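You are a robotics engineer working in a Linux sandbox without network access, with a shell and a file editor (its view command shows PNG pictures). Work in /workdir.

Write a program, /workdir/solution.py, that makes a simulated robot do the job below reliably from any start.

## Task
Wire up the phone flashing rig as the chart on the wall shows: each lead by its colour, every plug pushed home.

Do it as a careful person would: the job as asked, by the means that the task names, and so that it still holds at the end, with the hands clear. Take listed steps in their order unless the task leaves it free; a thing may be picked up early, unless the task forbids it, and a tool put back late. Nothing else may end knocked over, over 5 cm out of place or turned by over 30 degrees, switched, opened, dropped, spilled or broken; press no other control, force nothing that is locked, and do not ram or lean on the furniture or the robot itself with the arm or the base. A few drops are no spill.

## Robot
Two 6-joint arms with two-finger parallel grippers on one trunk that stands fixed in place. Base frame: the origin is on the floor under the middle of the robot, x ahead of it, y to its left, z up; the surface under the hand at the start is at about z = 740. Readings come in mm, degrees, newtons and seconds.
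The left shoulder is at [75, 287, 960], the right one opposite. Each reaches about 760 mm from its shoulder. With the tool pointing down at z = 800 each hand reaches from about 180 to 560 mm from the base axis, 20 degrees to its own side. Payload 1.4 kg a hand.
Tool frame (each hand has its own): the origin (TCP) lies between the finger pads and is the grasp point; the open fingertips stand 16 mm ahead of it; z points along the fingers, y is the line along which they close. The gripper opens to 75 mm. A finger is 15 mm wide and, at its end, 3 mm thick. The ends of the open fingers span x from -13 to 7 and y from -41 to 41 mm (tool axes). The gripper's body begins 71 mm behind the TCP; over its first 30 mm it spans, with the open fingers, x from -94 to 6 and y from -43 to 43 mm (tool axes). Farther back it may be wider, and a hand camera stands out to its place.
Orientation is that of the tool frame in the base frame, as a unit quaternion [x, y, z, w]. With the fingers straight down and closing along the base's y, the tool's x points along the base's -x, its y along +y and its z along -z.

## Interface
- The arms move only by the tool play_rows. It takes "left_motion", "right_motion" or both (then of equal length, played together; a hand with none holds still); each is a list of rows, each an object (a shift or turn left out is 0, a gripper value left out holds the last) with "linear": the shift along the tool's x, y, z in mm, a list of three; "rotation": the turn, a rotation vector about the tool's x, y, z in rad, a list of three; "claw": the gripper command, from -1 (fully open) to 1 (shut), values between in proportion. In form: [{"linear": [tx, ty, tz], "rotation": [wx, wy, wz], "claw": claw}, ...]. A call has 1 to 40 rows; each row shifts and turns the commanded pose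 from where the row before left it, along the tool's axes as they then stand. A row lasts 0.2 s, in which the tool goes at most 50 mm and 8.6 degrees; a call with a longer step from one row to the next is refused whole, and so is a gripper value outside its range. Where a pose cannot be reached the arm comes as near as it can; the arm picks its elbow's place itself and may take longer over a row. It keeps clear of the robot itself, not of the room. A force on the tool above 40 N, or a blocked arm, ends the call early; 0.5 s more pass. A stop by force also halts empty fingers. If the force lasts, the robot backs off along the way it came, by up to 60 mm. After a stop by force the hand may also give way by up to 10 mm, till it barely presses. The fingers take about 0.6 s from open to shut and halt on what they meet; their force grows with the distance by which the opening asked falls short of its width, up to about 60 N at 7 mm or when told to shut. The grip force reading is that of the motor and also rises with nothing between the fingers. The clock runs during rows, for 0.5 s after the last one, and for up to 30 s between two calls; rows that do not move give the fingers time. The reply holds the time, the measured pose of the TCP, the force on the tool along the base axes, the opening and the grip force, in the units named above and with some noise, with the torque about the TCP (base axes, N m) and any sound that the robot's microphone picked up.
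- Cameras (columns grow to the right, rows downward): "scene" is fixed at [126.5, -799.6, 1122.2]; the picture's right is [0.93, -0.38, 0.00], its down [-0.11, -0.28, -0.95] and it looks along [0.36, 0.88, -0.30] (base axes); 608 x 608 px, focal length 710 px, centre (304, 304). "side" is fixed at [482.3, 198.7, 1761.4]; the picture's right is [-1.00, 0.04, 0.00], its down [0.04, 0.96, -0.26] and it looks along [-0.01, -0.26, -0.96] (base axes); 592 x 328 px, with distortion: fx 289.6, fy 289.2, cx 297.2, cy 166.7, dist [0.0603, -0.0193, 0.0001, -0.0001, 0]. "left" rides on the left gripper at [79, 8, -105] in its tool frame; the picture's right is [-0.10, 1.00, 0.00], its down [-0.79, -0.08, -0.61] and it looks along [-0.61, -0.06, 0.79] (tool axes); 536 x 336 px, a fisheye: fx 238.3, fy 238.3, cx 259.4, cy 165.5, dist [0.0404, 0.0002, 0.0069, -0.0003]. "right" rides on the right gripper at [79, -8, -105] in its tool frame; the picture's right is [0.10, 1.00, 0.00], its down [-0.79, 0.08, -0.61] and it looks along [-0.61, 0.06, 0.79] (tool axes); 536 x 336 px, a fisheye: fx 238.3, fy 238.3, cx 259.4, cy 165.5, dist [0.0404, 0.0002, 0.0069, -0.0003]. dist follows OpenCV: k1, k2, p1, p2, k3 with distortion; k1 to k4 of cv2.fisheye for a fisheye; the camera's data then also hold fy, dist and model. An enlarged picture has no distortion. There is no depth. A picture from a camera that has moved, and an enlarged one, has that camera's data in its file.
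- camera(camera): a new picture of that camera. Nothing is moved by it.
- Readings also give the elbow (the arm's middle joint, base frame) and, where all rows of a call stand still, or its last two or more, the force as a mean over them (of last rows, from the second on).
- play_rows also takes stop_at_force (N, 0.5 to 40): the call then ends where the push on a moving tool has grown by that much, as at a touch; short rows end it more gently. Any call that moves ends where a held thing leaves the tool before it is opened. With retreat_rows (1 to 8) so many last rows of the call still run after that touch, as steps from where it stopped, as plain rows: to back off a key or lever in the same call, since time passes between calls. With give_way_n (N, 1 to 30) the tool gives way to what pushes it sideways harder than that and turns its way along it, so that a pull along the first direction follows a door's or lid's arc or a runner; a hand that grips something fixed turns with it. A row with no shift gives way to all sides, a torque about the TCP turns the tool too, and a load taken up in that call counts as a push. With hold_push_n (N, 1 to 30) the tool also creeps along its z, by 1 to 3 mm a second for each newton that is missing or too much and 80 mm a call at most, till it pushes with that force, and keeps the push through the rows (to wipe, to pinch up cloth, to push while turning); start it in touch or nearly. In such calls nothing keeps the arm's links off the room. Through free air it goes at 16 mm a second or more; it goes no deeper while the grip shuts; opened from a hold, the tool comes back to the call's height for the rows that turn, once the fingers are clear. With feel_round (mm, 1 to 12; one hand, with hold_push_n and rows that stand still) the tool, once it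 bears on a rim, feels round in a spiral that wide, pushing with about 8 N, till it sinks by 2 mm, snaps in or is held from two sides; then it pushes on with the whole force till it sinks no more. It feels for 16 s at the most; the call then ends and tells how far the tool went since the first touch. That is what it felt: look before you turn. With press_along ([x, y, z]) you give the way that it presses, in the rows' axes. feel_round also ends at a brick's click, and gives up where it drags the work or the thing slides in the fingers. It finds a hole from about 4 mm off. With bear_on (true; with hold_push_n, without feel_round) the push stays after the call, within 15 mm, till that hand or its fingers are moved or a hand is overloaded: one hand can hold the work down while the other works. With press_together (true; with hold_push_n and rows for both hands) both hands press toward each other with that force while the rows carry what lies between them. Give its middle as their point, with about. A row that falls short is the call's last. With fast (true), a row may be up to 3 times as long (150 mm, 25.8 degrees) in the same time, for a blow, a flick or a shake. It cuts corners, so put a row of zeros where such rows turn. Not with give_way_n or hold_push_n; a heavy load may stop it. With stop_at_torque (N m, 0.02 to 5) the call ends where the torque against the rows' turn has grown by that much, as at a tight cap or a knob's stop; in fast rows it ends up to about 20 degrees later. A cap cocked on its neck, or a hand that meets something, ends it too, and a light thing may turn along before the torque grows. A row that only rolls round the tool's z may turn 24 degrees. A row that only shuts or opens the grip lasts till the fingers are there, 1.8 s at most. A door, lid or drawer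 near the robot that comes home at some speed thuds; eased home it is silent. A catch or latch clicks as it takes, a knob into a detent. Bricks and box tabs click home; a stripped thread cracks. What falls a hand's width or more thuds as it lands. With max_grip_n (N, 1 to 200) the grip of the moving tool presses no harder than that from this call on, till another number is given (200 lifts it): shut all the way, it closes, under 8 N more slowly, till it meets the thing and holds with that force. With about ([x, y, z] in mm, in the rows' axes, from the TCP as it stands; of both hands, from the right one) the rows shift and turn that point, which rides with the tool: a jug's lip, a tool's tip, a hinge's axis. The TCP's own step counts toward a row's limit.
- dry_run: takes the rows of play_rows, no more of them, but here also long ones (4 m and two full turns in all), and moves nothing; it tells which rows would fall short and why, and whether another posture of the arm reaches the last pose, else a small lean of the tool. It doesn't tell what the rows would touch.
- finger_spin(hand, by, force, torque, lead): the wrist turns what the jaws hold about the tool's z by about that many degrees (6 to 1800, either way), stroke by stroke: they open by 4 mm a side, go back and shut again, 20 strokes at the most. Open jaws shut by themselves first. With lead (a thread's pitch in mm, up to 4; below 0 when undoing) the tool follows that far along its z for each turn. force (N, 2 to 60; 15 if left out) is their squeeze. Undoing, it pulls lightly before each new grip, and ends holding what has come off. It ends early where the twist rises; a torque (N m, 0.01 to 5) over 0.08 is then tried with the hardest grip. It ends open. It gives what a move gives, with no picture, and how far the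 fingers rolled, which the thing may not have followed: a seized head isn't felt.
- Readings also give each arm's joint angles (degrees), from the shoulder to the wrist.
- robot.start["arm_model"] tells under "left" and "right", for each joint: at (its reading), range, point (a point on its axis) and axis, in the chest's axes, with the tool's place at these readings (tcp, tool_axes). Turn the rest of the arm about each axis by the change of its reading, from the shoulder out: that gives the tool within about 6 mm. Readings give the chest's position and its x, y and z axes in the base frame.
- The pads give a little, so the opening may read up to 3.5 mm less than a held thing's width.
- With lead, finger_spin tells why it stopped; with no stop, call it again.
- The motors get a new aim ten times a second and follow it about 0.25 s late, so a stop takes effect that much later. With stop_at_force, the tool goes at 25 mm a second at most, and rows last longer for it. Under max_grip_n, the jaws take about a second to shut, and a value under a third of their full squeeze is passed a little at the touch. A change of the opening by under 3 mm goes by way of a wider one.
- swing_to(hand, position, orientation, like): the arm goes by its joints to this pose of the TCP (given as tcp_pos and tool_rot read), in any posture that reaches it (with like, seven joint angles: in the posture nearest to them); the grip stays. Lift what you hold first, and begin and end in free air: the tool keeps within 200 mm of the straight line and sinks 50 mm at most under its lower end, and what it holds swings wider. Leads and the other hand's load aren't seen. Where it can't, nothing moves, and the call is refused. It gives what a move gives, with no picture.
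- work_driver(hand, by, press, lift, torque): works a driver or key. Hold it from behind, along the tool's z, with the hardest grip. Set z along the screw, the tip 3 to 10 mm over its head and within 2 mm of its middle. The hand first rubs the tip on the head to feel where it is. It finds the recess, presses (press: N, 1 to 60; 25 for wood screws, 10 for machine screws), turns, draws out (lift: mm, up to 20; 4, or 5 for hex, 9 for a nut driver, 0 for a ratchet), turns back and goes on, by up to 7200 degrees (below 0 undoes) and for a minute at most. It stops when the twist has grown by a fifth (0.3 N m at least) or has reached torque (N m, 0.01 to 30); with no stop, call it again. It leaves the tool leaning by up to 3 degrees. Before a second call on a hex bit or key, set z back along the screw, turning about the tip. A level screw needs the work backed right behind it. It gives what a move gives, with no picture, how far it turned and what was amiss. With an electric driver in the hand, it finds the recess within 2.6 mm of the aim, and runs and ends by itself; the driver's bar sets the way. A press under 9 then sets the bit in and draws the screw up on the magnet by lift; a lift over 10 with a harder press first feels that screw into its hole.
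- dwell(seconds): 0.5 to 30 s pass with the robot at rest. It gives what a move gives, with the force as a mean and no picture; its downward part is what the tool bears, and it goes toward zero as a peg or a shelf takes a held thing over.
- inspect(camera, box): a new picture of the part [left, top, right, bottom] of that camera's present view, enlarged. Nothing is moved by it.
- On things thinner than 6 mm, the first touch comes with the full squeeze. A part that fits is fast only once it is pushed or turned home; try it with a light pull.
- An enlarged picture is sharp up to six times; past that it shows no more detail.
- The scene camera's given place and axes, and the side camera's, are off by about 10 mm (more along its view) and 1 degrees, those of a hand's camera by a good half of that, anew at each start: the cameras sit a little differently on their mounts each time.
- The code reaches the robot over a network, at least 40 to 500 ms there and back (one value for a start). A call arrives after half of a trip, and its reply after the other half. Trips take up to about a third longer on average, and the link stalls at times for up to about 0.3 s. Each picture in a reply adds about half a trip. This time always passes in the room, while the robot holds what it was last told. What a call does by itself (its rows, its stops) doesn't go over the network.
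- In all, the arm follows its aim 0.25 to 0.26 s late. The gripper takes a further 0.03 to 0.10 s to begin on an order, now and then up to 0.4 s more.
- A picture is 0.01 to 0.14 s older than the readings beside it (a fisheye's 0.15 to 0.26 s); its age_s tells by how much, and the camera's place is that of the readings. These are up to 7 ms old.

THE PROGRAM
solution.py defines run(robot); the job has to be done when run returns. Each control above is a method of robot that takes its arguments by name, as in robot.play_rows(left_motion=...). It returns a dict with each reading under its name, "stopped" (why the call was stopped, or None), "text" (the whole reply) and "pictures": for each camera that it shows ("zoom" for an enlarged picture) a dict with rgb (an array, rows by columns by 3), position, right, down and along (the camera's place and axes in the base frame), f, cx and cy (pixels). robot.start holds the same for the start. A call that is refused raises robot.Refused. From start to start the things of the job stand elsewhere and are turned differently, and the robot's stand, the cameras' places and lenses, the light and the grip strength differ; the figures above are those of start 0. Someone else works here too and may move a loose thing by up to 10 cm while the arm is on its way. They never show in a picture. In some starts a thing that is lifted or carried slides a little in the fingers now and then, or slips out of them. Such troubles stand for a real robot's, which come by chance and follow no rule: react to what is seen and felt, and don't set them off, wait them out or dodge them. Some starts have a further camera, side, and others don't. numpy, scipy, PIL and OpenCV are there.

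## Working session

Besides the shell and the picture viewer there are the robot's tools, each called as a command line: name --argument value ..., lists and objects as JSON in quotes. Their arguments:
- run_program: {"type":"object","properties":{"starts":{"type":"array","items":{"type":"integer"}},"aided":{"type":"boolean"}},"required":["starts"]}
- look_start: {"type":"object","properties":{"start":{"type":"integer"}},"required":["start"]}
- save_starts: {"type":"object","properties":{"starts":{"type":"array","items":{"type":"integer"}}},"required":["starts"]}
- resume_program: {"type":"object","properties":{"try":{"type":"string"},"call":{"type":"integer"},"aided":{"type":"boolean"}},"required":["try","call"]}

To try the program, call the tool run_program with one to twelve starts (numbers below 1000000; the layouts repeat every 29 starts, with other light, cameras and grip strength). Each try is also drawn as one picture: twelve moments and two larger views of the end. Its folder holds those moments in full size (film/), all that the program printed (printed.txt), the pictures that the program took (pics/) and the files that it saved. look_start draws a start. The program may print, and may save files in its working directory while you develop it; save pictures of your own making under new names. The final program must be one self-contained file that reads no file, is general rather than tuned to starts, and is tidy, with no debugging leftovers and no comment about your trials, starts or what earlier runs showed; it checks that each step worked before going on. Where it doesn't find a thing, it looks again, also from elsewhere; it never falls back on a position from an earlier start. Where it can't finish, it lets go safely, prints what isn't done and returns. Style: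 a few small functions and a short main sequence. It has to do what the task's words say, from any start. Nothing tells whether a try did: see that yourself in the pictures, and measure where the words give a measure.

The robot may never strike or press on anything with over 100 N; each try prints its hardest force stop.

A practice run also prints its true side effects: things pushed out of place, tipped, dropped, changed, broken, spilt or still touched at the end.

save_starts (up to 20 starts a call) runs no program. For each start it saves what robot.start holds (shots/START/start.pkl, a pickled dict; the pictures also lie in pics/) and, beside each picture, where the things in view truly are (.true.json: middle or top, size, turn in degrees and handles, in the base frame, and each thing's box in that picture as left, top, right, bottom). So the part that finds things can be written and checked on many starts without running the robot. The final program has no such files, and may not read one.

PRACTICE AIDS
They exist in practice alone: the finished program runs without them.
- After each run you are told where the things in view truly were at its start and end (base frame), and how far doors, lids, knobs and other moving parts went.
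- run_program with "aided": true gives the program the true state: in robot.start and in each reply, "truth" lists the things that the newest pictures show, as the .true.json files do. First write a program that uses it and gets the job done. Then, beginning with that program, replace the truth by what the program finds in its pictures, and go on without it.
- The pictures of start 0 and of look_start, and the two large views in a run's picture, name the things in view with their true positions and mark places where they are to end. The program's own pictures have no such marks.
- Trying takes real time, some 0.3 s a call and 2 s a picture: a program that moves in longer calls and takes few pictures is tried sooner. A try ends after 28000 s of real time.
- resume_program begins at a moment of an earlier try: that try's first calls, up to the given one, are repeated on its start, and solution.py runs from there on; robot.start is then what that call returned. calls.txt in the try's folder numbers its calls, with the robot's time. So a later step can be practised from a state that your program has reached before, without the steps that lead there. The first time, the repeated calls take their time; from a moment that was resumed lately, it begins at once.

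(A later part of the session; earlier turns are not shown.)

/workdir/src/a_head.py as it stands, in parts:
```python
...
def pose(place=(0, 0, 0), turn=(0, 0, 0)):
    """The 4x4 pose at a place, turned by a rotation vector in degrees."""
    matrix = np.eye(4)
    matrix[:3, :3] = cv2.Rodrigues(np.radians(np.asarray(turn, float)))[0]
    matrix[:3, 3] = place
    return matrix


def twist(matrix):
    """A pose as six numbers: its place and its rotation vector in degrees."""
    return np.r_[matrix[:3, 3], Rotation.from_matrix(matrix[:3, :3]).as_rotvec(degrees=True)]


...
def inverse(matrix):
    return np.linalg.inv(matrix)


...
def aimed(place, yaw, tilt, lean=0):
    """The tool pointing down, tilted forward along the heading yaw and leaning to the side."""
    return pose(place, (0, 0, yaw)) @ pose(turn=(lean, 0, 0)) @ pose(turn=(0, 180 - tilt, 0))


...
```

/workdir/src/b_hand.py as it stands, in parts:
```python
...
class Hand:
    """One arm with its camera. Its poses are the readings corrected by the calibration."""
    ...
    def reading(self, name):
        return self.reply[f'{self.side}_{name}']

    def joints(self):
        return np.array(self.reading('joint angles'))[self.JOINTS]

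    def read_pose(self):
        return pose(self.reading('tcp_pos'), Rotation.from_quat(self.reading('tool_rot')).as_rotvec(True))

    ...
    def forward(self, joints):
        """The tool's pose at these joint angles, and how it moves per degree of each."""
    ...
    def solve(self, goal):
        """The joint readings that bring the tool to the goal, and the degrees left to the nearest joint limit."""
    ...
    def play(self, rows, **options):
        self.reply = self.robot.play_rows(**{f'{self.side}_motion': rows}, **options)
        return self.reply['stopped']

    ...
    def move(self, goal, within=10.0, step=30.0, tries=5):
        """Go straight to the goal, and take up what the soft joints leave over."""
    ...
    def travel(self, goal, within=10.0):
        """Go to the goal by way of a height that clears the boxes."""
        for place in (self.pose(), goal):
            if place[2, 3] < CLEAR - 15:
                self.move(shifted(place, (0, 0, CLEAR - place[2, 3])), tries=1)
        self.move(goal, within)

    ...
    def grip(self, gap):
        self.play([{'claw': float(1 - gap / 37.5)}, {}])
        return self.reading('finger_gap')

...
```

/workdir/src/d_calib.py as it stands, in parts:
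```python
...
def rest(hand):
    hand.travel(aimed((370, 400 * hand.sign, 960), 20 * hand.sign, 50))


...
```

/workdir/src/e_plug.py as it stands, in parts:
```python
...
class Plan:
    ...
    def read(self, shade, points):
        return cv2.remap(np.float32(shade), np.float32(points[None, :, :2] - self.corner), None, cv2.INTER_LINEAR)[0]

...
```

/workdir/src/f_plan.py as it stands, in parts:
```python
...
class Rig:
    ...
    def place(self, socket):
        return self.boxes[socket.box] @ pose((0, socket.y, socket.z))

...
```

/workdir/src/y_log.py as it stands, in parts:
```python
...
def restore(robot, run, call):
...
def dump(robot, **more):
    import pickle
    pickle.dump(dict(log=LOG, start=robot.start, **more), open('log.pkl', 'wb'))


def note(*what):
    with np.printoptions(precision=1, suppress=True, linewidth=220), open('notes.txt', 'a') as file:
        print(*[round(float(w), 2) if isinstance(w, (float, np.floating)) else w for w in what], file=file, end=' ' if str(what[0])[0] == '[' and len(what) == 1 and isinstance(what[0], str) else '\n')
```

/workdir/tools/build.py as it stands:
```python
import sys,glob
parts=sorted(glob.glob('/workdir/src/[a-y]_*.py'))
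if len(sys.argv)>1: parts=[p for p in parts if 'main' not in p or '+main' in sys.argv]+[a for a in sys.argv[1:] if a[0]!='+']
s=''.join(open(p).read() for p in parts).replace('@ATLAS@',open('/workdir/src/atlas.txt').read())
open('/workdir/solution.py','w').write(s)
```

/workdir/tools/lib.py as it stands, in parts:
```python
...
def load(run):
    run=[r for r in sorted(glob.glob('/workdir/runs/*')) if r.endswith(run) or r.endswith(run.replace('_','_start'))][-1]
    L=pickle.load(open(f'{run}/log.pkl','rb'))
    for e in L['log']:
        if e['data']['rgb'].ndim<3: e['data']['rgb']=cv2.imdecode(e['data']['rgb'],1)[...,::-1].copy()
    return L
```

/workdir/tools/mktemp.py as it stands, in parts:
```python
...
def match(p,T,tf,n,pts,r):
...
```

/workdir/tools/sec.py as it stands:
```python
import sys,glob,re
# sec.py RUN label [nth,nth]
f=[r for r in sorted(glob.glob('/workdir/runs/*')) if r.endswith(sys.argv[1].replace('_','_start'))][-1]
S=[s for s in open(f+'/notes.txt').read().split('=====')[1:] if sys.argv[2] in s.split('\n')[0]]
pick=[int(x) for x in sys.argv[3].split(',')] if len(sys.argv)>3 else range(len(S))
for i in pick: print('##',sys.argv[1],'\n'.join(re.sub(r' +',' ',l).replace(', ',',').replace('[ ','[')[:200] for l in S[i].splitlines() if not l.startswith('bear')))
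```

```bash
cd /workdir; cat > tools/feeltime.py <<'E'
import sys,glob,re
for d in sorted(glob.glob(f'/workdir/runs/{sys.argv[1]}_*')):
    T={int(l.split()[0]):float(l.split()[1]) for l in open(d+'/calls.txt') if l[0].isdigit()}
    L=open(d+'/notes.txt').read().splitlines(); label=''
    for i,l in enumerate(L):
        if '=====' in l: label=l.split('=====')[1].split(' t=')[0].split()[-1]
        m=re.match(r'.*\[cp(\d+)\] near (\[[^\]]*\])',l)
        if m and i+1<len(L):
            c=int(m[1]); dur=max(T[k+1]-T[k] for k in range(c,c+7) if k+1 in T)
            held=[x for x in L[i-3:i] if 'held [' in x]
            print(d.split('/')[-1][9:],label,c,f'{dur:.1f}','snap' if 'snap' in L[i+1] else 'sank' if 'sank' in L[i+1] else 'FAIL',m[2],held[-1].split('held')[-1] if held else '')
E
python3 tools/feeltime.py 016
```

```text
0 IN 79 5.6 snap [-12.    0.3   0.1   0.1  -2.6   0. ]  [-0.   0.5  2.4  0.  -0.5  0. ] 0.7
0 DC 141 6.3 snap [-10.3  -1.2   0.3   0.1  -2.5  -0.2]  [-0.   0.2  1.9 -0.  -1.   0. ] 0.83
0 POWER 183 5.3 snap [-8.5  0.6 -0.5  0.1 -2.7 -0. ]  [-0.1 -0.1  4.1 -0.  -4.  -0. ] 0.85
0 USB 232 19.0 FAIL [-12.6  -0.2  -1.2  -0.3  -2.5  -0.1]  [-0.  -0.2  1.2 -0.  -1.   0. ] 0.74
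0 USB 257 9.6 snap [-9.8  0.7  1.1  0.1 -2.6 -0. ]  [-0.1  1.1  1.8  0.  -5.5  0. ] 0.78
0 OUT 305 5.1 snap [-12.1  -0.2  -0.1   0.1  -2.4  -0.2]  [-0.  -0.2  1.7 -0.  -1.  -0. ] 0.78
0 DATA 371 8.0 snap [-11.9   0.2   0.4  -0.1  -2.7   0. ]  [-0.1  0.2  5.7 -0.  -4.5 -0. ] 0.88
0 PHONE 687 4.5 snap [-8.1 -0.1  0.3 -0.  -2.6  0. ]  [ 0.   0.2  2.1  0.   0.  -0. ] 0.83
1 IN 82 5.8 snap [-11.6   0.8  -0.6  -0.3  -2.4   0.2]  [-0.  -0.1  2.3 -0.   0.5 -0. ] 0.71
1 DC 244 6.3 snap [-10.9  -1.   -0.4  -0.   -2.4  -0. ]  [-0.   0.1  1.1  0.   0.5  0. ] 0.84
1 POWER 291 7.0 snap [-9.3  0.1 -0.3  0.1 -2.4 -0. ]  [-0.  -0.5  2.1 -0.  -1.  -0. ] 0.83
1 USB 343 13.0 sank [-11.2   0.1  -1.4   0.3  -2.3   0.2]  [-0.   0.5  1.1  0.  -3.  -0. ] 0.67
1 BATTERY 594 18.0 FAIL [-12.3   1.3  -3.5   0.3  -2.4  -0.3]  [-0.  -0.1  2.3  0.  -1.   0. ] 0.87
1 BATTERY 617 17.8 FAIL [-10.6  -1.2   2.4  -0.1  -2.8  -0.2]  [-0.   0.5 -0.3 -0.  -1.5  0. ] 0.87
1 BATTERY 647 9.8 snap [-11.3   1.3  -1.1   0.2  -2.3   0.1]  [-0.   0.1 -0.  -0.  -2.  -0. ] 0.88
1 DATA 717 17.8 FAIL [-12.5  -1.   -1.    0.1  -2.5   0.1]  [-0.   0.2  1.9 -0.  -0.5  0. ] 0.86
1 DATA 742 5.2 snap [-11.8   0.2   0.5   0.1  -2.6   0.1]  [ 0.  -0.2 -0.4  0.   0.  -0. ] 0.88
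1 PHONE 844 18.4 FAIL [-8.7  1.1 -1.6 -0.1 -2.3 -0. ]  [-0.  -0.1 -0.6 -0.   3.  -0. ] 0.76
12 IN 83 6.7 snap [-12.3   1.   -1.2   0.3  -2.1   0.1]  [-0.   0.8  2.6  0.  -2.   0. ] 0.7
12 DC 165 17.8 FAIL [-12.4   0.7  -1.5   0.2  -2.1  -0.2]  [-0.   0.2  3.   0.  -3.  -0. ] 0.76
12 DC 189 4.9 snap [-10.6  -0.3  -0.4  -0.1  -2.4   0. ]  [ 0.  -0.1 -2.3  0.   0.   0. ] 0.81
12 POWER 235 7.9 snap [-7.6  0.7  0.3  0.  -2.6  0.2]  [ 0.  -0.2  2.6  0.  -0.   0. ] 0.8
12 USB 313 11.7 sank [-10.7   0.1  -0.6  -0.1  -2.6  -0.1]  [-0.  -0.1  1.5  0.  -0.5 -0. ] 0.84
12 OUT 370 5.6 snap [-10.8   0.4  -0.8  -0.2  -2.4  -0.1]  [-0.  -0.5  2.1  0.  -2.   0. ] 0.77
12 BATTERY 422 11.0 snap [-11.9  -1.1   0.   -0.2  -2.5  -0.2]  [-0.  -0.2 -0.8 -0.  -1.5  0. ] 0.83
12 DATA 469 11.5 snap [-11.8  -0.4  -0.6  -0.1  -2.7   0. ]  [-0.  -0.2  1.4  0.  -2.5 -0. ] 0.78
12 PHONE 525 8.8 snap [-8.8  0.3 -0.9  0.  -2.6  0. ]  [-0.   0.2  1.1 -0.  -2.   0. ] 0.86
15 IN 80 4.5 snap [-12.8   0.   -1.   -0.1  -2.4   0.1]  [-0.  -0.5  1.8  0.   1.   0. ] 0.65
15 DC 206 18.2 FAIL [-11.7   0.2  -0.1  -0.   -2.5   0.1]  [-0.   0.5  1.  -0.  -2.   0. ] 0.76
15 DC 230 5.7 snap [-10.9  -0.6   1.   -0.2  -2.7   0.1]  [-0.  -0.2 -0.9 -0.  -1.   0. ] 0.78
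15 POWER 277 4.8 snap [-8.   0.5 -0.  -0.1 -2.4  0. ]  [-0.  -0.5  2.8  0.  -1.  -0. ] 0.84
15 USB 329 14.0 snap [-10.7   0.    0.    0.1  -2.3  -0.2]  [-0.   0.1  2.5  0.  -2.   0. ] 0.81
15 BATTERY 527 7.3 snap [-11.4  -0.7  -0.8   0.2  -2.2  -0.4]  [-0.  -0.1  0.8  0.  -0.5 -0. ] 0.85
15 DATA 571 6.6 snap [-12.2   0.3   0.2   0.1  -2.4  -0. ]  [-0.  -0.2  3.2  0.  -0.  -0. ] 0.89
15 PHONE 640 7.9 snap [-7.4  2.1  1.2 -0.  -2.5  0.1]  [-0.   0.2  1.5 -0.  -0.5 -0. ] 0.89
20 IN 80 6.8 sank [-12.   -0.3  -0.5   0.   -2.5  -0.1]  [-0.   0.2  2.9 -0.  -2.5 -0. ] 0.68
20 DC 206 18.0 FAIL [-11.3   0.9  -0.2   0.1  -2.6   0. ]  [-0.   0.2  1.7 -0.  -1.5 -0. ] 0.8
20 DC 230 8.6 snap [-10.8   0.7  -0.3   0.1  -2.5   0.2]  [-0.  -0.2 -0.1 -0.  -1.5 -0. ] 0.8
20 POWER 271 4.0 snap [-8.3  0.2  0.2 -0.  -2.7  0.1]  [-0.   0.2  3.7 -0.  -2.  -0. ] 0.86
20 POWER 298 3.7 snap [-8.8  0.   0.8 -0.  -2.5  0.1]  [-0.1 -0.2  0.3 -0.  -4.   0. ] 0.83
20 USB 463 18.6 FAIL [-10.8   1.1  -0.2  -0.1  -2.3  -0.1]  [-0.1 -0.1  0.5 -0.  -4.5  0. ] 0.72
20 USB 493 18.6 FAIL [-11.4   1.3  -0.5   0.3  -2.4  -0.1]  [-0.1  0.2 -0.6 -0.  -5.   0. ] 0.69
20 USB 517 18.7 FAIL [-11.5  -0.5  -0.   -0.2  -2.5   0.1]  [-0.1 -0.2 -0.9 -0.  -4.5 -0. ] 0.68
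20 USB 592 18.1 FAIL [-11.9  -0.9  -2.4  -0.1  -2.3   0.1]  [-0.  -0.8  3.  -0.  -2.  -0. ] 0.67
20 USB 614 18.3 FAIL [-11.5  -1.1  -0.2   0.2  -2.5  -0.1]  [-0.   1.1  5.3 -0.   2.5  0. ] 0.69
20 USB 637 18.5 FAIL [-11.2   0.2  -0.6   0.   -2.5  -0.1]  [-0.  -0.5 -5.2 -0.   1.  -0. ] 0.73
20 USB 728 11.1 snap [-12.1   0.6  -0.5  -0.1  -2.5  -0. ]  [-0.   0.1  2.3  0.  -2.   0. ] 0.82
26 IN 80 4.7 snap [-10.5   0.5   0.6   0.2  -2.7   0.1]  [-0.  -0.5  2.8  0.  -1.5  0. ] 0.72
26 DC 139 18.3 FAIL [-11.3  -0.6   0.2  -0.2  -2.7  -0. ]  [-0.   0.1  1.6  0.  -1.  -0. ] 0.81
26 DC 170 17.9 FAIL [-11.4  -0.6  -0.2  -0.4  -2.5  -0.2]  [-0.2  0.8 -2.1  0.   7.   0. ] 0.72
26 DC 193 17.7 FAIL [-11.9   0.   -0.2   0.1  -2.7  -0. ]  [-0.  -0.2 -1.1  0.   1.5 -0. ] 0.76
26 POWER 346 20.1 snap [-7.   0.3  1.2 -0.  -2.3  0.4]  [-0.   0.5  4.1  0.  -1.5 -0. ] 0.68
26 USB 396 8.2 snap [-12.9   0.4  -0.3   0.1  -2.2  -0.1]  [-0.  -0.2 -0.6 -0.  -0.5  0. ] 0.77
26 OUT 443 4.7 snap [-10.2  -0.    0.1   0.2  -2.7   0.1]  [-0.  -0.2  2.5  0.  -2.   0. ] 0.69
26 BATTERY 496 7.4 snap [-11.   -1.4  -0.7  -0.   -2.7  -0.2]  [-0.   0.2  3.7 -0.  -2.5  0. ] 0.84
26 DATA 544 10.4 snap [-11.5  -0.1  -0.3   0.   -2.4   0.1]  [-0.   0.2  1.6  0.  -0.5  0. ] 0.84
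26 PHONE 623 11.1 snap [-8.4  0.6  0.6 -0.1 -2.7  0.1]  [-0.   0.2  1.3  0.  -1.   0. ] 0.87
26 DC 720 15.6 FAIL [-11.2  -0.4  -1.    0.1  -2.6   0.3]  [-0.  -0.2  6.4 -0.  -2.  -0. ] 0.66
6 IN 86 4.4 snap [-13.1   0.1  -0.2  -0.1  -2.3   0. ]  [-0.  -0.5  2.   0.   2.  -0. ] 0.73
6 DC 161 8.6 snap [-10.3   0.7  -0.4  -0.1  -2.9   0.4]  [-0.  -0.2  1.3 -0.  -1.   0. ] 0.86
6 POWER 207 6.9 snap [-8.9  0.  -0.1  0.  -2.5  0.1]  [-0.   0.2  3.1  0.  -0.5 -0. ] 0.84
6 BATTERY 414 10.4 snap [-11.    0.1   0.   -0.1  -2.6  -0.1]  [-0.   0.2 -1.7  0.  -0.5  0. ] 0.9
6 DATA 483 4.8 snap [-11.3   0.5  -0.3  -0.   -2.7   0.1]  [-0.   0.2  1.9  0.  -0.5 -0. ] 0.88
6 PHONE 558 5.9 snap [-9.   0.6 -0.2  0.2 -2.6  0.1]  [-0.   0.2  1.9  0.  -1.  -0. ] 0.88
6 OUT 730 4.7 snap [-10.7  -0.    0.1   0.   -2.3   0.1]  [-0.  -0.5  2.  -0.  -0.5 -0. ] 0.71
7 IN 84 17.7 FAIL [-11.6  -0.2  -1.5   0.1  -2.3   0. ]  [-0.   0.8  3.3 -0.  -3.   0. ] 0.69
7 IN 112 4.5 snap [-11.2   0.4  -0.3  -0.3  -2.6  -0.1]  [-0.  -0.2 -1.7  0.  -0.5  0. ] 0.7
7 DC 169 8.0 snap [-11.9  -0.4  -0.1   0.   -2.5  -0.1]  [-0.  -0.2 -2.8  0.   1.   0. ] 0.78
7 POWER 219 4.3 snap [-8.8  0.3 -0.1 -0.2 -2.3  0.2]  [-0.  -0.2  1.8 -0.  -1.  -0. ] 0.86
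7 USB 270 10.8 sank [-9.8  0.6  1.6  0.  -2.9 -0.2]  [-0.1 -0.1  3.4 -0.  -3.5  0. ] 0.77
7 OUT 321 5.0 snap [-11.4  -0.3   0.5   0.2  -2.4  -0.2]  [-0.  -0.5  2.4 -0.  -0.5  0. ] 0.68
7 BATTERY 375 7.9 snap [-10.9  -0.6   0.5  -0.1  -2.5  -0.3]  [-0.  -0.2  1.2  0.  -1.   0. ] 0.78
7 DATA 455 6.3 snap [-11.1  -0.3  -0.1  -0.1  -2.6  -0. ]  [-0.   0.2  1.8 -0.  -0.5 -0. ] 0.86
7 PHONE 612 6.4 snap [-8.8 -0.3  0.2 -0.  -2.5 -0.1]  [-0.   0.1  0.6 -0.   1.   0. ] 0.88
```

```bash
cd /workdir; rm -rf runs/00[3-9]_* runs/01[0-5]_*; ls runs; cat > /tmp/exp.py <<'E'

def run(robot):
    import os
    print(os.getcwd(), list(robot.start)[:6], robot.start.get('text','')[:100])
    rig, D = restore(robot, '016_start12', 313)
    hand, socket, held = D['hand'], D['socket'], D['held']
    def goal(gap):
        return rig.place(socket) @ pose((-gap, 0, 0), (0, -2.5, 0)) @ pose((-socket.kind.tip, 0, 0)) @ inverse(held)
    def state(what):
        note(what, hand.reply['t'], twist(inverse(rig.place(socket)) @ hand.pose() @ held), hand.reading('force'), hand.reading('torque'), hand.reply.get('heard'), hand.reply['stopped'])
    for gap in (7, 5, 3, 1.5):
        hand.move(goal(gap), tries=1)
    state('near')
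    way = rig.place(socket)[:3, 0]
    def along(): return (way @ hand.pose()[:3, :3]).tolist()
    hand.play([{}] * 5, hold_push_n=10, feel_round=3, press_along=along()); state('feel')
    print(hand.reply['text'])
    for f in (14, 14, 18, 18, 22):
        hand.play([{}] * 10, hold_push_n=f, press_along=along()); state(f'push {f}')
        if 'snap' in str(hand.reply.get('heard')): break
    print(hand.reply['text'])
    for f in (1, 1):
        hand.play([{}] * 10, hold_push_n=f, press_along=along()); state(f'push {f}')
    hand.grip(29); state('open')
    hand.play([{}] * 3); state('open')
    dump(hand.robot)
E
python3 tools/build.py /tmp/exp.py
```

```text
016_start0
016_start1
016_start12
016_start15
016_start20
016_start26
016_start6
016_start7
```

resume_program --try "016_start12" --call 313

```text
start 12: the program ran to its end; ended at 509 s after 15 calls; force stops 0; side effects: fl supply is still touched; picture: runs/017_start12/film.png
truly, at the start (base frame, mm): red lead middle [447.0, 67.0, 743.0]; red plug middle [430.0, 311.0, 746.0], turned 2.0 degrees; red plug middle [440.0, -176.0, 746.0], turned 169.0 degrees; orange lead middle [332.0, 74.0, 742.0]; orange plug middle [300.0, 318.0, 745.0], turned 8.0 degrees; orange plug middle [366.0, -171.0, 745.0], turned -172.0 degrees; white lead middle [441.0, -80.0, 743.0]; white plug middle [374.0, 154.0, 745.0], turned 27.0 degrees; white plug middle [465.0, -323.0, 744.0], turned -176.0 degrees; green lead middle [376.0, -21.0, 744.0]; green plug middle [422.0, 199.0, 744.0], turned -28.0 degrees; green plug middle [428.0, -251.0, 745.0], turned -168.0 degrees; bench supply middle [541.0, 88.0, 795.0], turned -93.0 degrees; current meter middle [537.0, 253.0, 788.0], turned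 -82.0 degrees; flashing unit middle [556.0, -252.0, 783.0], turned -85.0 degrees; phone cradle middle [547.0, -99.0, 776.0], turned -90.0 degrees
truly, at the end (base frame, mm): red lead middle [322.0, 180.0, 750.0]; red plug middle [458.0, 274.0, 776.0], turned -83.0 degrees; red plug middle [433.0, 91.0, 746.0], turned -81.0 degrees; orange lead middle [320.0, 72.0, 742.0]; orange plug middle [299.0, 317.0, 746.0], turned 1.0 degrees; orange plug middle [345.0, -174.0, 746.0], turned -178.0 degrees; white lead middle [351.0, -95.0, 751.0]; white plug middle [446.0, 66.0, 746.0], turned -72.0 degrees; white plug middle [478.0, -225.0, 775.0], turned -85.0 degrees; green lead middle [383.0, -101.0, 742.0]; green plug middle [428.0, 132.0, 744.0], turned -14.0 degrees; green plug middle [454.0, -314.0, 745.0], turned -127.0 degrees; bench supply middle [541.0, 88.0, 795.0], turned -93.0 degrees; phone cradle middle [547.0, -99.0, 776.0], turned -90.0 degrees; current meter middle [536.0, 253.0, 788.0], turned -82.0 degrees; flashing unit middle [556.0, -252.0, 783.0], turned -85.0 degrees
/workdir/runs/017_start12 ['stopped', 'text', 't', 'left_tcp_pos', 'left_tool_rot', 'left_force'] 2.71 times; it has an f, cx and cy of its own
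t: 488.7
left_tcp_pos: [420.8, 420.1, 969.7]
left_tool_rot: [-0.115, 0.909, 0.093, 0.391]
left_force: [0.8, 0.0, -0.6]
left_mean force: [0.81, -0.05, 0.22]
left_torque: [-0.01, 0.0, 0.03]
left_finger_gap: 75.1
left_grip_force: 0.0
left_joint angles: [-16.8, -6.9, 0.0, 123.8, 15.9, 92.8, -3.6]
left_elbow: [48.8, 297.5, 1222.2]
right_tcp_pos: [421.6, 68.9, 792.0]
right_tool_rot: [0.012, 0.925, 0.014, 0.379]
right_force: [-13.6, -4.3, 4.8]
right_mean force: [-11.5, -1.51, 5.95]
right_torque: [0.06, 0.05, -0.02]
right_finger_gap: 16.0
right_grip_force: 50.7
right_joint angles: [52.8, 45.7, 0.0, 91.7, 11.1, 123.3, 44.7]
right_elbow: [185.1, -134.9, 1142.2]
right joints allow a turn about the tool's z of: [70.0, -170.0]
the right tool went since the first touch: [0.8, 0.0, 0.0]
chest position: [-0.4, -0.0, 960.0]
chest axes: [[1.0, 0.0, 0.0003], [0.0, 1.0, 0.0], [-0.0003, 0.0, 1.0]]
stops so far: 1
t: 501.6
left_tcp_pos: [420.8, 420.0, 969.7]
left_tool_rot: [-0.115, 0.909, 0.092, 0.391]
left_force: [0.3, 0.4, 0.1]
left_mean force: [0.77, 0.01, 0.16]
left_torque: [-0.02, 0.0, 0.04]
left_finger_gap: 75.1
left_grip_force: 0.1
left_joint angles: [-16.8, -7.0, 0.0, 123.8, 15.9, 92.8, -3.6]
left_elbow: [48.8, 297.5, 1222.2]
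right_tcp_pos: [430.3, 64.0, 796.3]
right_tool_rot: [-0.04, 0.955, 0.012, 0.293]
right_force: [-24.2, -2.0, 12.5]
right_mean force: [-26.39, -5.42, 11.77]
right_torque: [-0.14, -0.07, -0.06]
right_finger_gap: 16.0
right_grip_force: 49.9
right_joint angles: [48.9, 48.4, 0.0, 81.1, 24.5, 113.0, 38.7]
right_elbow: [204.2, -136.7, 1134.5]
right joints allow a turn about the tool's z of: [80.0, -160.0]
chest position: [-0.6, -0.2, 959.9]
chest axes: [[1.0, 0.0, 0.0007], [0.0, 1.0, 0.0], [-0.0007, 0.0, 1.0]]
stops so far: 1
```

```bash
cd /workdir; cat runs/017_start12/notes.txt | cut -c1-250; python3 tools/sec.py 016_12 USB 0 | cut -c1-200
```

```text
near 471.5 [-17.   -0.5  -3.   -0.6  -1.3   0.8] [-7.0, -1.3, 2.2] [-0.07, 0.0, -0.09] None None
feel 488.7 [-15.1  -0.9  -5.3  -2.1   2.4   3.6] [-13.6, -4.3, 4.8] [0.06, 0.05, -0.02] None None
push 14 491.3 [-13.8  -1.8  -5.1  -2.7   4.1   4.7] [-16.4, -0.9, 5.9] [-0.09, -0.23, -0.13] None None
push 14 493.9 [-13.1  -2.3  -5.4  -3.1   5.2   5.3] [-18.5, -1.6, 8.0] [-0.05, -0.16, -0.15] None None
push 18 496.5 [-11.8  -2.8  -5.1  -3.9   7.8   6.7] [-20.2, -2.4, 10.0] [-0.13, -0.17, -0.12] None None
push 18 499.0 [-11.2  -3.2  -5.   -4.2   9.5   7.4] [-21.2, -1.9, 10.1] [-0.18, -0.07, -0.11] None None
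push 22 501.6 [-9.6 -3.6 -5.  -4.7 13.1  8.9] [-24.2, -2.0, 12.5] [-0.14, -0.07, -0.06] None None
push 1 504.2 [-12.5  -1.2  -8.   -3.9   8.9   7. ] [-17.1, -0.7, 8.9] [-0.05, -0.11, -0.02] None None
push 1 506.8 [-13.8   0.6  -9.3  -2.8   5.1   5.3] [-14.2, 2.2, 7.7] [-0.17, -0.06, -0.01] None None
open 507.9 [14.  -9.1 -4.8 -1.7  1.5  1.7] [-4.7, -0.1, 1.4] [-0.02, 0.13, -0.07] None None
open 509.1 [14.  -9.1 -4.9 -1.7  1.5  1.7] [-4.8, 0.3, 1.9] [-0.05, 0.15, 0.01] None None
## 016_12  supply USB t=377.6 real=820 cpu=77
[cp248] [61 examine] examine left [(0.9,17)] [358.7 169.9 745.7 0.2 -0.5 98.8]
way ('right',(45,0,0,0)) clutter 60
relay right 4.5 [-56.9 2.1 -3.4 0. 0. 0. ] Grasp(tilt=45,skew=0,lean=0,flipped=0) to [378.7 89.9 745.7 0. 0. 98.8]
down [-0.5 0.9 -1.1 -0.2 -0.3 0.1] [-2.6,-3.0,4.8]
[62 down] gap 1.3 4.5
[64 examine] examine left [(0.89,17)] [386.8 95.8 744.6 -0.3 0.2 77.9]
way ('right',(45,0,0,0)) clutter 0
[65 high] [66 low] found [8.4 -0. 0.4] guess [387.8 98. 748.3] fit [387.5 96. 748.5 -0.2 -0. 78.3] 0.83
down [1. 1.6 1.9 -0.3 -0.2 -0.1] [-1.0,-1.0,5.0]
[67 down] gap 16.1 17
lifted [-126.6 29.8 105.6 -0.2 -0.2 82.1] [0.2,1.6,-0.7] 16.1
above [-59. -3.5 104.3 0.1 -2.1 0.4] [-0.8,-3.4,-1.3] 16.2
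[68 above] panel [4. 1.6 0.8 0.7 -0.2 -0.4] (86,96,108)
panel [-0.3 -2.9 2. 0.1 -0.2 -0.3] (41,45,108)
[71 held] held [-0. -0.1 1.5 0. -0.5 -0. ] 0.84
panel [-0.3 -0.3 -0.1 -0.1 -0. 0. ] (50,53,108)
[cp313] near [-10.7 0.1 -0.6 -0.1 -2.6 -0.1] [-1.9,-1.3,0.2] 16.1
felt [1.2,1.9,-1.1] None it sank and bears again,or is held fro ['ch: [6.1,-1.9,2.7]']
after [-3.4 1.2 -0.8 -3.2 1.3 2.6] [-0.1,-1.6,-0.7] 16.1
```

View /workdir/runs/017_start12/film.png

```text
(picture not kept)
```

```bash
cd /workdir; cat > /tmp/exp.py <<'E'

def run(robot):
    import pickle
    out = []
    hands = Hand(robot, 'left'), Hand(robot, 'right')
    for hand in hands:
        hand.cmd = hand.read_pose()
        def play(rows, hand=hand, **o):
            for r in rows:
                hand.cmd = hand.cmd @ pose(r.get('linear', (0, 0, 0)), np.degrees(r.get('rotation', (0, 0, 0))))
            return Hand.play(hand, rows, **o)
        hand.play = play
        rest(hand)
    for hand in hands:
        hand.grip(0)
        for y, yaw in ((420, 0), (330, -30)):
            goal = aimed((330, y * hand.sign * (1 if hand.sign > 0 else .9), 775), yaw * hand.sign, 45)
            hand.travel(goal, 3)
            def step(v, tag):
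                hand.play([{'linear': (np.array(v, float) @ hand.cmd[:3, :3] / 3).tolist()}] * 3 + [{}] * 3)
                out.append(dict(side=hand.side, y=y, tag=tag, q=hand.joints(), qc=hand.solve(hand.cmd)[0], qm=hand.solve(hand.read_pose())[0], F=hand.reading('mean force'), T=hand.reading('torque'), pose=hand.read_pose(), cmd=hand.cmd, J=hand.forward(hand.joints())[1]))
                print(hand.side, tag, hand.reading('tcp_pos'), hand.reading('mean force'), hand.reading('torque'), hand.reply['stopped'])
            for i in range(9):
                step((0, 0, -8), 'down')
                if hand.reading('mean force')[2] > 18: break
            for v in ((0, 10, 0), (0, 10, 0), (0, -20, 0), (0, -10, 0), (0, -10, 0), (0, 20, 0), (10, 0, 0), (-20, 0, 0), (10, 0, 0)):
                step(v, 'side')
            for _ in range(i + 1): step((0, 0, 8), 'up')
        rest(hand)
    pickle.dump(out, open('k.pkl', 'wb'))
E
python3 tools/build.py /tmp/exp.py
```

```text
(no output)
```

run_program --starts '[0]'

```text
start 0: the program crashed; ended at 29 s after 15 calls; force stops 1, the hardest at 43 N; side effects: none; picture: runs/018_start0/film.png
truly, at the start (base frame, mm): red lead middle [422.0, 3.0, 743.0]; red plug middle [410.0, 248.0, 745.0], turned 2.0 degrees; red plug middle [437.0, -243.0, 745.0], turned -179.0 degrees; orange lead middle [330.0, 87.0, 742.0]; orange plug middle [336.0, 334.0, 745.0], turned -1.0 degrees; orange plug middle [328.0, -160.0, 745.0], turned 179.0 degrees; white lead middle [404.0, -100.0, 742.0]; white plug middle [426.0, 145.0, 745.0], turned -9.0 degrees; white plug middle [394.0, -345.0, 744.0], turned 178.0 degrees; green lead middle [304.0, -5.0, 743.0]; green plug middle [338.0, 238.0, 746.0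], turned -13.0 degrees; green plug middle [279.0, -251.0, 745.0], turned 174.0 degrees; phone cradle middle [546.0, -128.0, 776.0], turned -86.0 degrees; bench supply middle [559.0, 35.0, 795.0], turned -90.0 degrees; flashing unit middle [550.0, -313.0, 783.0], turned -107.0 degrees; current meter middle [560.0, 186.0, 788.0], turned -86.0 degrees
truly, at the end (base frame, mm): red lead middle [422.0, 3.0, 743.0]; red plug middle [410.0, 248.0, 745.0], turned 2.0 degrees; red plug middle [437.0, -243.0, 745.0], turned -179.0 degrees; orange lead middle [330.0, 87.0, 742.0]; orange plug middle [336.0, 334.0, 745.0], turned -1.0 degrees; orange plug middle [328.0, -160.0, 745.0], turned 179.0 degrees; white lead middle [404.0, -100.0, 742.0]; white plug middle [426.0, 145.0, 745.0], turned -9.0 degrees; white plug middle [394.0, -345.0, 744.0], turned 178.0 degrees; green lead middle [304.0, -5.0, 743.0]; green plug middle [338.0, 238.0, 746.0], turned -13.0 degrees; green plug middle [279.0, -251.0, 745.0], turned 174.0 degrees; flashing unit middle [550.0, -313.0, 783.0], turned -107.0 degrees; current meter middle [560.0, 186.0, 788.0], turned -86.0 degrees; phone cradle middle [546.0, -128.0, 776.0], turned -86.0 degrees; bench supply middle [559.0, 35.0, 795.0], turned -90.0 degrees
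left down [329.1, 420.4, 766.5] [-1.58, -0.27, 5.26] [-0.01, 0.14, 0.02] None
left down [328.9, 419.8, 764.9] [-11.93, -1.68, 23.08] [-0.17, 0.35, -0.03] None
left side [328.6, 421.6, 764.8] [-12.92, -4.52, 21.55] [-0.06, 0.17, 0.04] None
left side [328.5, 423.7, 764.3] [-10.46, -4.96, 19.48] [-0.1, 0.1, 0.02] None
left side [329.1, 420.0, 765.1] [-12.88, 0.39, 22.07] [-0.21, 0.29, -0.01] None
left side [329.2, 417.6, 765.4] [-12.64, 0.93, 20.72] [-0.15, 0.3, -0.04] None
left side [329.6, 416.0, 765.5] [-11.97, 2.26, 18.98] [-0.11, 0.26, -0.02] None
left side [329.2, 419.3, 765.2] [-12.43, -3.75, 20.23] [-0.05, 0.17, 0.06] None
left side [329.8, 414.8, 766.8] [-23.95, -2.85, 31.83] [-0.07, 0.05, 0.0] stopped in row 5 (left hand): the force on the tool passed its limit at 43 N (the readings are from after the stop); the commanded pose is now the measured one
Traceback (most recent call last):
  File "solution.py", line 1159, in run
    step(v, 'side')
    ~~~~^^^^^^^^^^^
  File "solution.py", line 1153, in step
    out.append(dict(side=hand.side, y=y, tag=tag, q=hand.joints(), qc=hand.solve(hand.cmd)[0], qm=hand.solve(hand.read_pose())[0], F=hand.reading('mean force'), T=hand.reading('torque'), pose=hand.read_pose(), cmd=hand.cmd, J=hand.forward(hand.joints())[1]))
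                                                                                                                                     ~~~~~~~~~~~~^^^^^^^^^^^^^^
  File "solution.py", line 157, in reading
    return self.reply[f'{self.side}_{name}']
           ~~~~~~~~~~^^^^^^^^^^^^^^^^^^^^^^^
KeyError: 'left_mean force'
```

```bash
cd /workdir; python3 - <<'E'
s=open('/tmp/exp.py').read()
s=s.replace("""            for i in range(9):
                step((0, 0, -8), 'down')
                if hand.reading('mean force')[2] > 18: break
            for v in ((0, 10, 0), (0, 10, 0), (0, -20, 0), (0, -10, 0), (0, -10, 0), (0, 20, 0), (10, 0, 0), (-20, 0, 0), (10, 0, 0)):
                step(v, 'side')
            for _ in range(i + 1): step((0, 0, 8), 'up')""","""            for i in range(12):
                step((0, 0, -4), 'down')
                if hand.reading('mean force')[2] > 12: break
            for v in ((-5, 0, -5), (-5, 0, -5), (-5, 0, -5), (-5, 0, -5), (0, 15, 0), (0, 10, 0), (0, -25, 0), (0, -15, 0), (0, -10, 0), (0, 25, 0), (10, 0, 10), (10, 0, 10), (2, 0, -2), (-2, 0, 2)):
                step(v, 'side')
            for _ in range(i + 1): step((0, 0, 4), 'up')""")
open('/tmp/exp.py','w').write(s)
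E
python3 tools/build.py /tmp/exp.py
```

```text
(no output)
```

run_program --starts '[0]'

```text
start 0: the program crashed; ended at 85 s after 44 calls; force stops 1, the hardest at 45 N; side effects: none; picture: runs/019_start0/film.png
truly, at the start (base frame, mm): red lead middle [422.0, 3.0, 743.0]; red plug middle [410.0, 248.0, 745.0], turned 2.0 degrees; red plug middle [437.0, -243.0, 745.0], turned -179.0 degrees; orange lead middle [330.0, 87.0, 742.0]; orange plug middle [336.0, 334.0, 745.0], turned -1.0 degrees; orange plug middle [328.0, -160.0, 745.0], turned 179.0 degrees; white lead middle [404.0, -100.0, 742.0]; white plug middle [426.0, 145.0, 745.0], turned -9.0 degrees; white plug middle [394.0, -345.0, 744.0], turned 178.0 degrees; green lead middle [304.0, -5.0, 743.0]; green plug middle [338.0, 238.0, 746.0], turned -13.0 degrees; green plug middle [279.0, -251.0, 745.0], turned 174.0 degrees; phone cradle middle [546.0, -128.0, 776.0], turned -86.0 degrees; bench supply middle [559.0, 35.0, 795.0], turned -90.0 degrees; flashing unit middle [550.0, -313.0, 783.0], turned -107.0 degrees; current meter middle [560.0, 186.0, 788.0], turned -86.0 degrees
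truly, at the end (base frame, mm): red lead middle [422.0, 3.0, 743.0]; red plug middle [410.0, 248.0, 745.0], turned 2.0 degrees; red plug middle [437.0, -243.0, 745.0], turned -179.0 degrees; orange lead middle [331.0, 88.0, 742.0]; orange plug middle [329.0, 336.0, 746.0], turned 3.0 degrees; orange plug middle [326.0, -159.0, 746.0], turned 177.0 degrees; white lead middle [404.0, -100.0, 742.0]; white plug middle [426.0, 145.0, 745.0], turned -9.0 degrees; white plug middle [394.0, -345.0, 744.0], turned 178.0 degrees; green lead middle [305.0, -5.0, 743.0]; green plug middle [340.0, 237.0, 745.0], turned -14.0 degrees; green plug middle [279.0, -250.0, 745.0], turned 174.0 degrees; current meter middle [560.0, 186.0, 788.0], turned -86.0 degrees; flashing unit middle [550.0, -313.0, 783.0], turned -107.0 degrees; bench supply middle [559.0, 35.0, 795.0], turned -90.0 degrees; phone cradle middle [546.0, -128.0, 776.0], turned -86.0 degrees
28.6, 420.9, 765.7] [-7.52, -0.65, 9.28] [-0.05, 0.0, -0.04] None
left side [328.8, 420.7, 765.2] [-10.93, -1.11, 17.15] [-0.11, 0.11, -0.06] None
left side [328.7, 420.8, 765.7] [-6.04, -0.5, 9.44] [-0.04, 0.06, 0.03] None
left up [329.0, 420.6, 766.3] [-2.34, -0.1, 1.01] [0.0, -0.06, -0.04] None
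left up [326.7, 419.0, 767.1] [-0.65, 0.41, -1.96] [-0.03, -0.04, -0.02] None
left up [326.4, 419.1, 769.2] [-0.37, 0.58, -2.16] [-0.02, -0.01, -0.03] None
left down [333.5, 329.3, 773.0] [-0.28, 0.9, 1.8] [-0.02, -0.01, 0.02] None
left down [335.3, 329.9, 771.7] [-0.32, -0.25, 2.73] [-0.03, 0.0, -0.04] None
left down [336.5, 329.2, 768.6] [0.09, 0.59, 2.78] [-0.05, -0.02, -0.01] None
left down [340.4, 330.0, 766.5] [-0.14, -0.67, 3.62] [-0.04, -0.02, 0.0] None
left down [342.9, 330.2, 765.0] [0.35, -0.31, 3.78] [-0.02, -0.05, 0.0] None
left down [343.8, 330.2, 764.1] [-2.66, 0.67, 10.93] [0.01, 0.12, 0.05] None
left down [343.4, 329.9, 763.1] [-7.92, 2.05, 19.1] [-0.03, 0.22, 0.0] None
left side [342.4, 330.6, 762.8] [-7.91, 2.4, 20.71] [-0.08, 0.24, 0.05] None
left side [342.0, 330.9, 762.5] [-10.42, 2.99, 24.99] [-0.12, 0.32, 0.04] None
left side [341.4, 331.1, 762.0] [-12.63, 3.58, 29.04] [-0.13, 0.32, 0.06] None
left side [339.5, 330.7, 759.5] [-14.47, 4.41, 32.24] [-0.13, 0.34, 0.01] None
left side [340.4, 334.8, 761.0] [-7.2, -1.32, 23.47] [-0.13, 0.17, 0.06] None
left side [341.0, 338.1, 760.6] [-2.58, -4.38, 18.31] [-0.14, -0.01, 0.01] None
left side [340.3, 331.1, 761.3] [-15.68, 7.38, 28.81] [-0.21, 0.12, -0.13] None
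Traceback (most recent call last):
  File "solution.py", line 1159, in run
    step(v, 'side')
    ~~~~^^^^^^^^^^^
  File "solution.py", line 1153, in step
    out.append(dict(side=hand.side, y=y, tag=tag, q=hand.joints(), qc=hand.solve(hand.cmd)[0], qm=hand.solve(hand.read_pose())[0], F=hand.reading('mean force'), T=hand.reading('torque'), pose=hand.read_pose(), cmd=hand.cmd, J=hand.forward(hand.joints())[1]))
                                                                                                                                     ~~~~~~~~~~~~^^^^^^^^^^^^^^
  File "solution.py", line 157, in reading
    return self.reply[f'{self.side}_{name}']
           ~~~~~~~~~~^^^^^^^^^^^^^^^^^^^^^^^
KeyError: 'left_mean force'
```

```bash
cd /workdir; python3 - <<'E'
s=open('/tmp/exp.py').read()
s=s.replace("((-5, 0, -5), (-5, 0, -5), (-5, 0, -5), (-5, 0, -5), (0, 15, 0), (0, 10, 0), (0, -25, 0), (0, -15, 0), (0, -10, 0), (0, 25, 0), (10, 0, 10), (10, 0, 10), (2, 0, -2), (-2, 0, 2))","((-6, 0, -4), (-6, 0, -4), (-6, 0, -4), (-6, 0, -4), (12, 0, 8), (12, 0, 8), (0, 10, 0), (0, -10, 0), (0, -10, 0), (0, 10, 0))")
s=s.replace("> 12: break","> 8: break").replace("((420, 0), (330, -30))","((430, 0), (440, 20))").replace("(1 if hand.sign > 0 else .9)","(1 if hand.sign > 0 else .93)")
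s=s.replace("hand.reading('mean force')","hand.reply.get(hand.side + '_mean force', [0, 0, 99])")
s=s.replace("                print(hand.side, tag,","                pickle.dump(out, open('k.pkl', 'wb')); (hand.side, tag,")
open('/tmp/exp.py','w').write(s)
E
python3 tools/build.py /tmp/exp.py
```

```text
(no output)
```

run_program --starts '[0]'

```text
start 0: the program ran to its end; ended at 180 s after 94 calls; force stops 0; side effects: none; picture: runs/020_start0/film.png
truly, at the start (base frame, mm): red lead middle [422.0, 3.0, 743.0]; red plug middle [410.0, 248.0, 745.0], turned 2.0 degrees; red plug middle [437.0, -243.0, 745.0], turned -179.0 degrees; orange lead middle [330.0, 87.0, 742.0]; orange plug middle [336.0, 334.0, 745.0], turned -1.0 degrees; orange plug middle [328.0, -160.0, 745.0], turned 179.0 degrees; white lead middle [404.0, -100.0, 742.0]; white plug middle [426.0, 145.0, 745.0], turned -9.0 degrees; white plug middle [394.0, -345.0, 744.0], turned 178.0 degrees; green lead middle [304.0, -5.0, 743.0]; green plug middle [338.0, 238.0, 746.0], turned -13.0 degrees; green plug middle [279.0, -251.0, 745.0], turned 174.0 degrees; phone cradle middle [546.0, -128.0, 776.0], turned -86.0 degrees; bench supply middle [559.0, 35.0, 795.0], turned -90.0 degrees; flashing unit middle [550.0, -313.0, 783.0], turned -107.0 degrees; current meter middle [560.0, 186.0, 788.0], turned -86.0 degrees
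truly, at the end (base frame, mm): red lead middle [422.0, 3.0, 743.0]; red plug middle [410.0, 248.0, 745.0], turned 2.0 degrees; red plug middle [437.0, -243.0, 745.0], turned -179.0 degrees; orange lead middle [330.0, 87.0, 742.0]; orange plug middle [336.0, 334.0, 745.0], turned -1.0 degrees; orange plug middle [328.0, -160.0, 745.0], turned 179.0 degrees; white lead middle [404.0, -100.0, 742.0]; white plug middle [426.0, 145.0, 745.0], turned -9.0 degrees; white plug middle [394.0, -345.0, 744.0], turned 178.0 degrees; green lead middle [304.0, -5.0, 743.0]; green plug middle [338.0, 238.0, 746.0], turned -13.0 degrees; green plug middle [279.0, -251.0, 745.0], turned 174.0 degrees; flashing unit middle [550.0, -313.0, 783.0], turned -107.0 degrees; current meter middle [560.0, 186.0, 788.0], turned -86.0 degrees; phone cradle middle [546.0, -128.0, 776.0], turned -86.0 degrees; bench supply middle [559.0, 35.0, 795.0], turned -90.0 degrees
```

```bash
cd /workdir; cat > /tmp/k.py <<'E'
import pickle,numpy as np,glob
np.set_printoptions(precision=2,suppress=True,linewidth=200)
O=pickle.load(open(sorted(glob.glob('/workdir/runs/*/k.pkl'))[-1],'rb'))
import itertools
for key,g in itertools.groupby(O,lambda o:(o['side'],o['y'])):
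    g=[o for o in g if o['F'][2]<90]
    tau=np.array([-(o['J'][:3].T@np.array(o['F'])*57.3/1000+o['J'][3:].T@np.array(o['T'])) for o in g])
    dq=np.radians([o['qc']-o['qm'] for o in g])
    print(key,len(g),'kp',np.array([np.polyfit(dq[:,j],tau[:,j],1)[0] for j in range(6)]),'range tau',np.ptp(tau,axis=0),'corr',np.array([np.corrcoef(dq[:,j],tau[:,j])[0,1] for j in range(6)]))
E
python3 /tmp/k.py
```

```text
('left', 430) 16 kp [63.26 70.09 86.69  7.7  10.53 13.21] range tau [1.36 3.42 1.66 1.21 1.04 0.3 ] corr [0.88 0.96 0.93 0.45 0.72 0.91]
('left', 440) 16 kp [54.72 72.32 86.98  7.62 10.99 10.02] range tau [0.75 3.64 2.47 1.37 0.65 0.25] corr [0.89 0.94 0.95 0.35 0.66 0.94]
('right', 430) 22 kp [72.55 62.95 90.07  5.44 13.26 12.46] range tau [1.56 3.45 2.69 1.47 1.16 0.29] corr [0.9  0.96 0.97 0.35 0.78 0.9 ]
('right', 440) 22 kp [ 61.86  62.65 107.69   8.41  10.55  10.42] range tau [1.28 3.1  3.2  1.57 0.85 0.25] corr [0.91 0.9  0.95 0.41 0.63 0.93]
```

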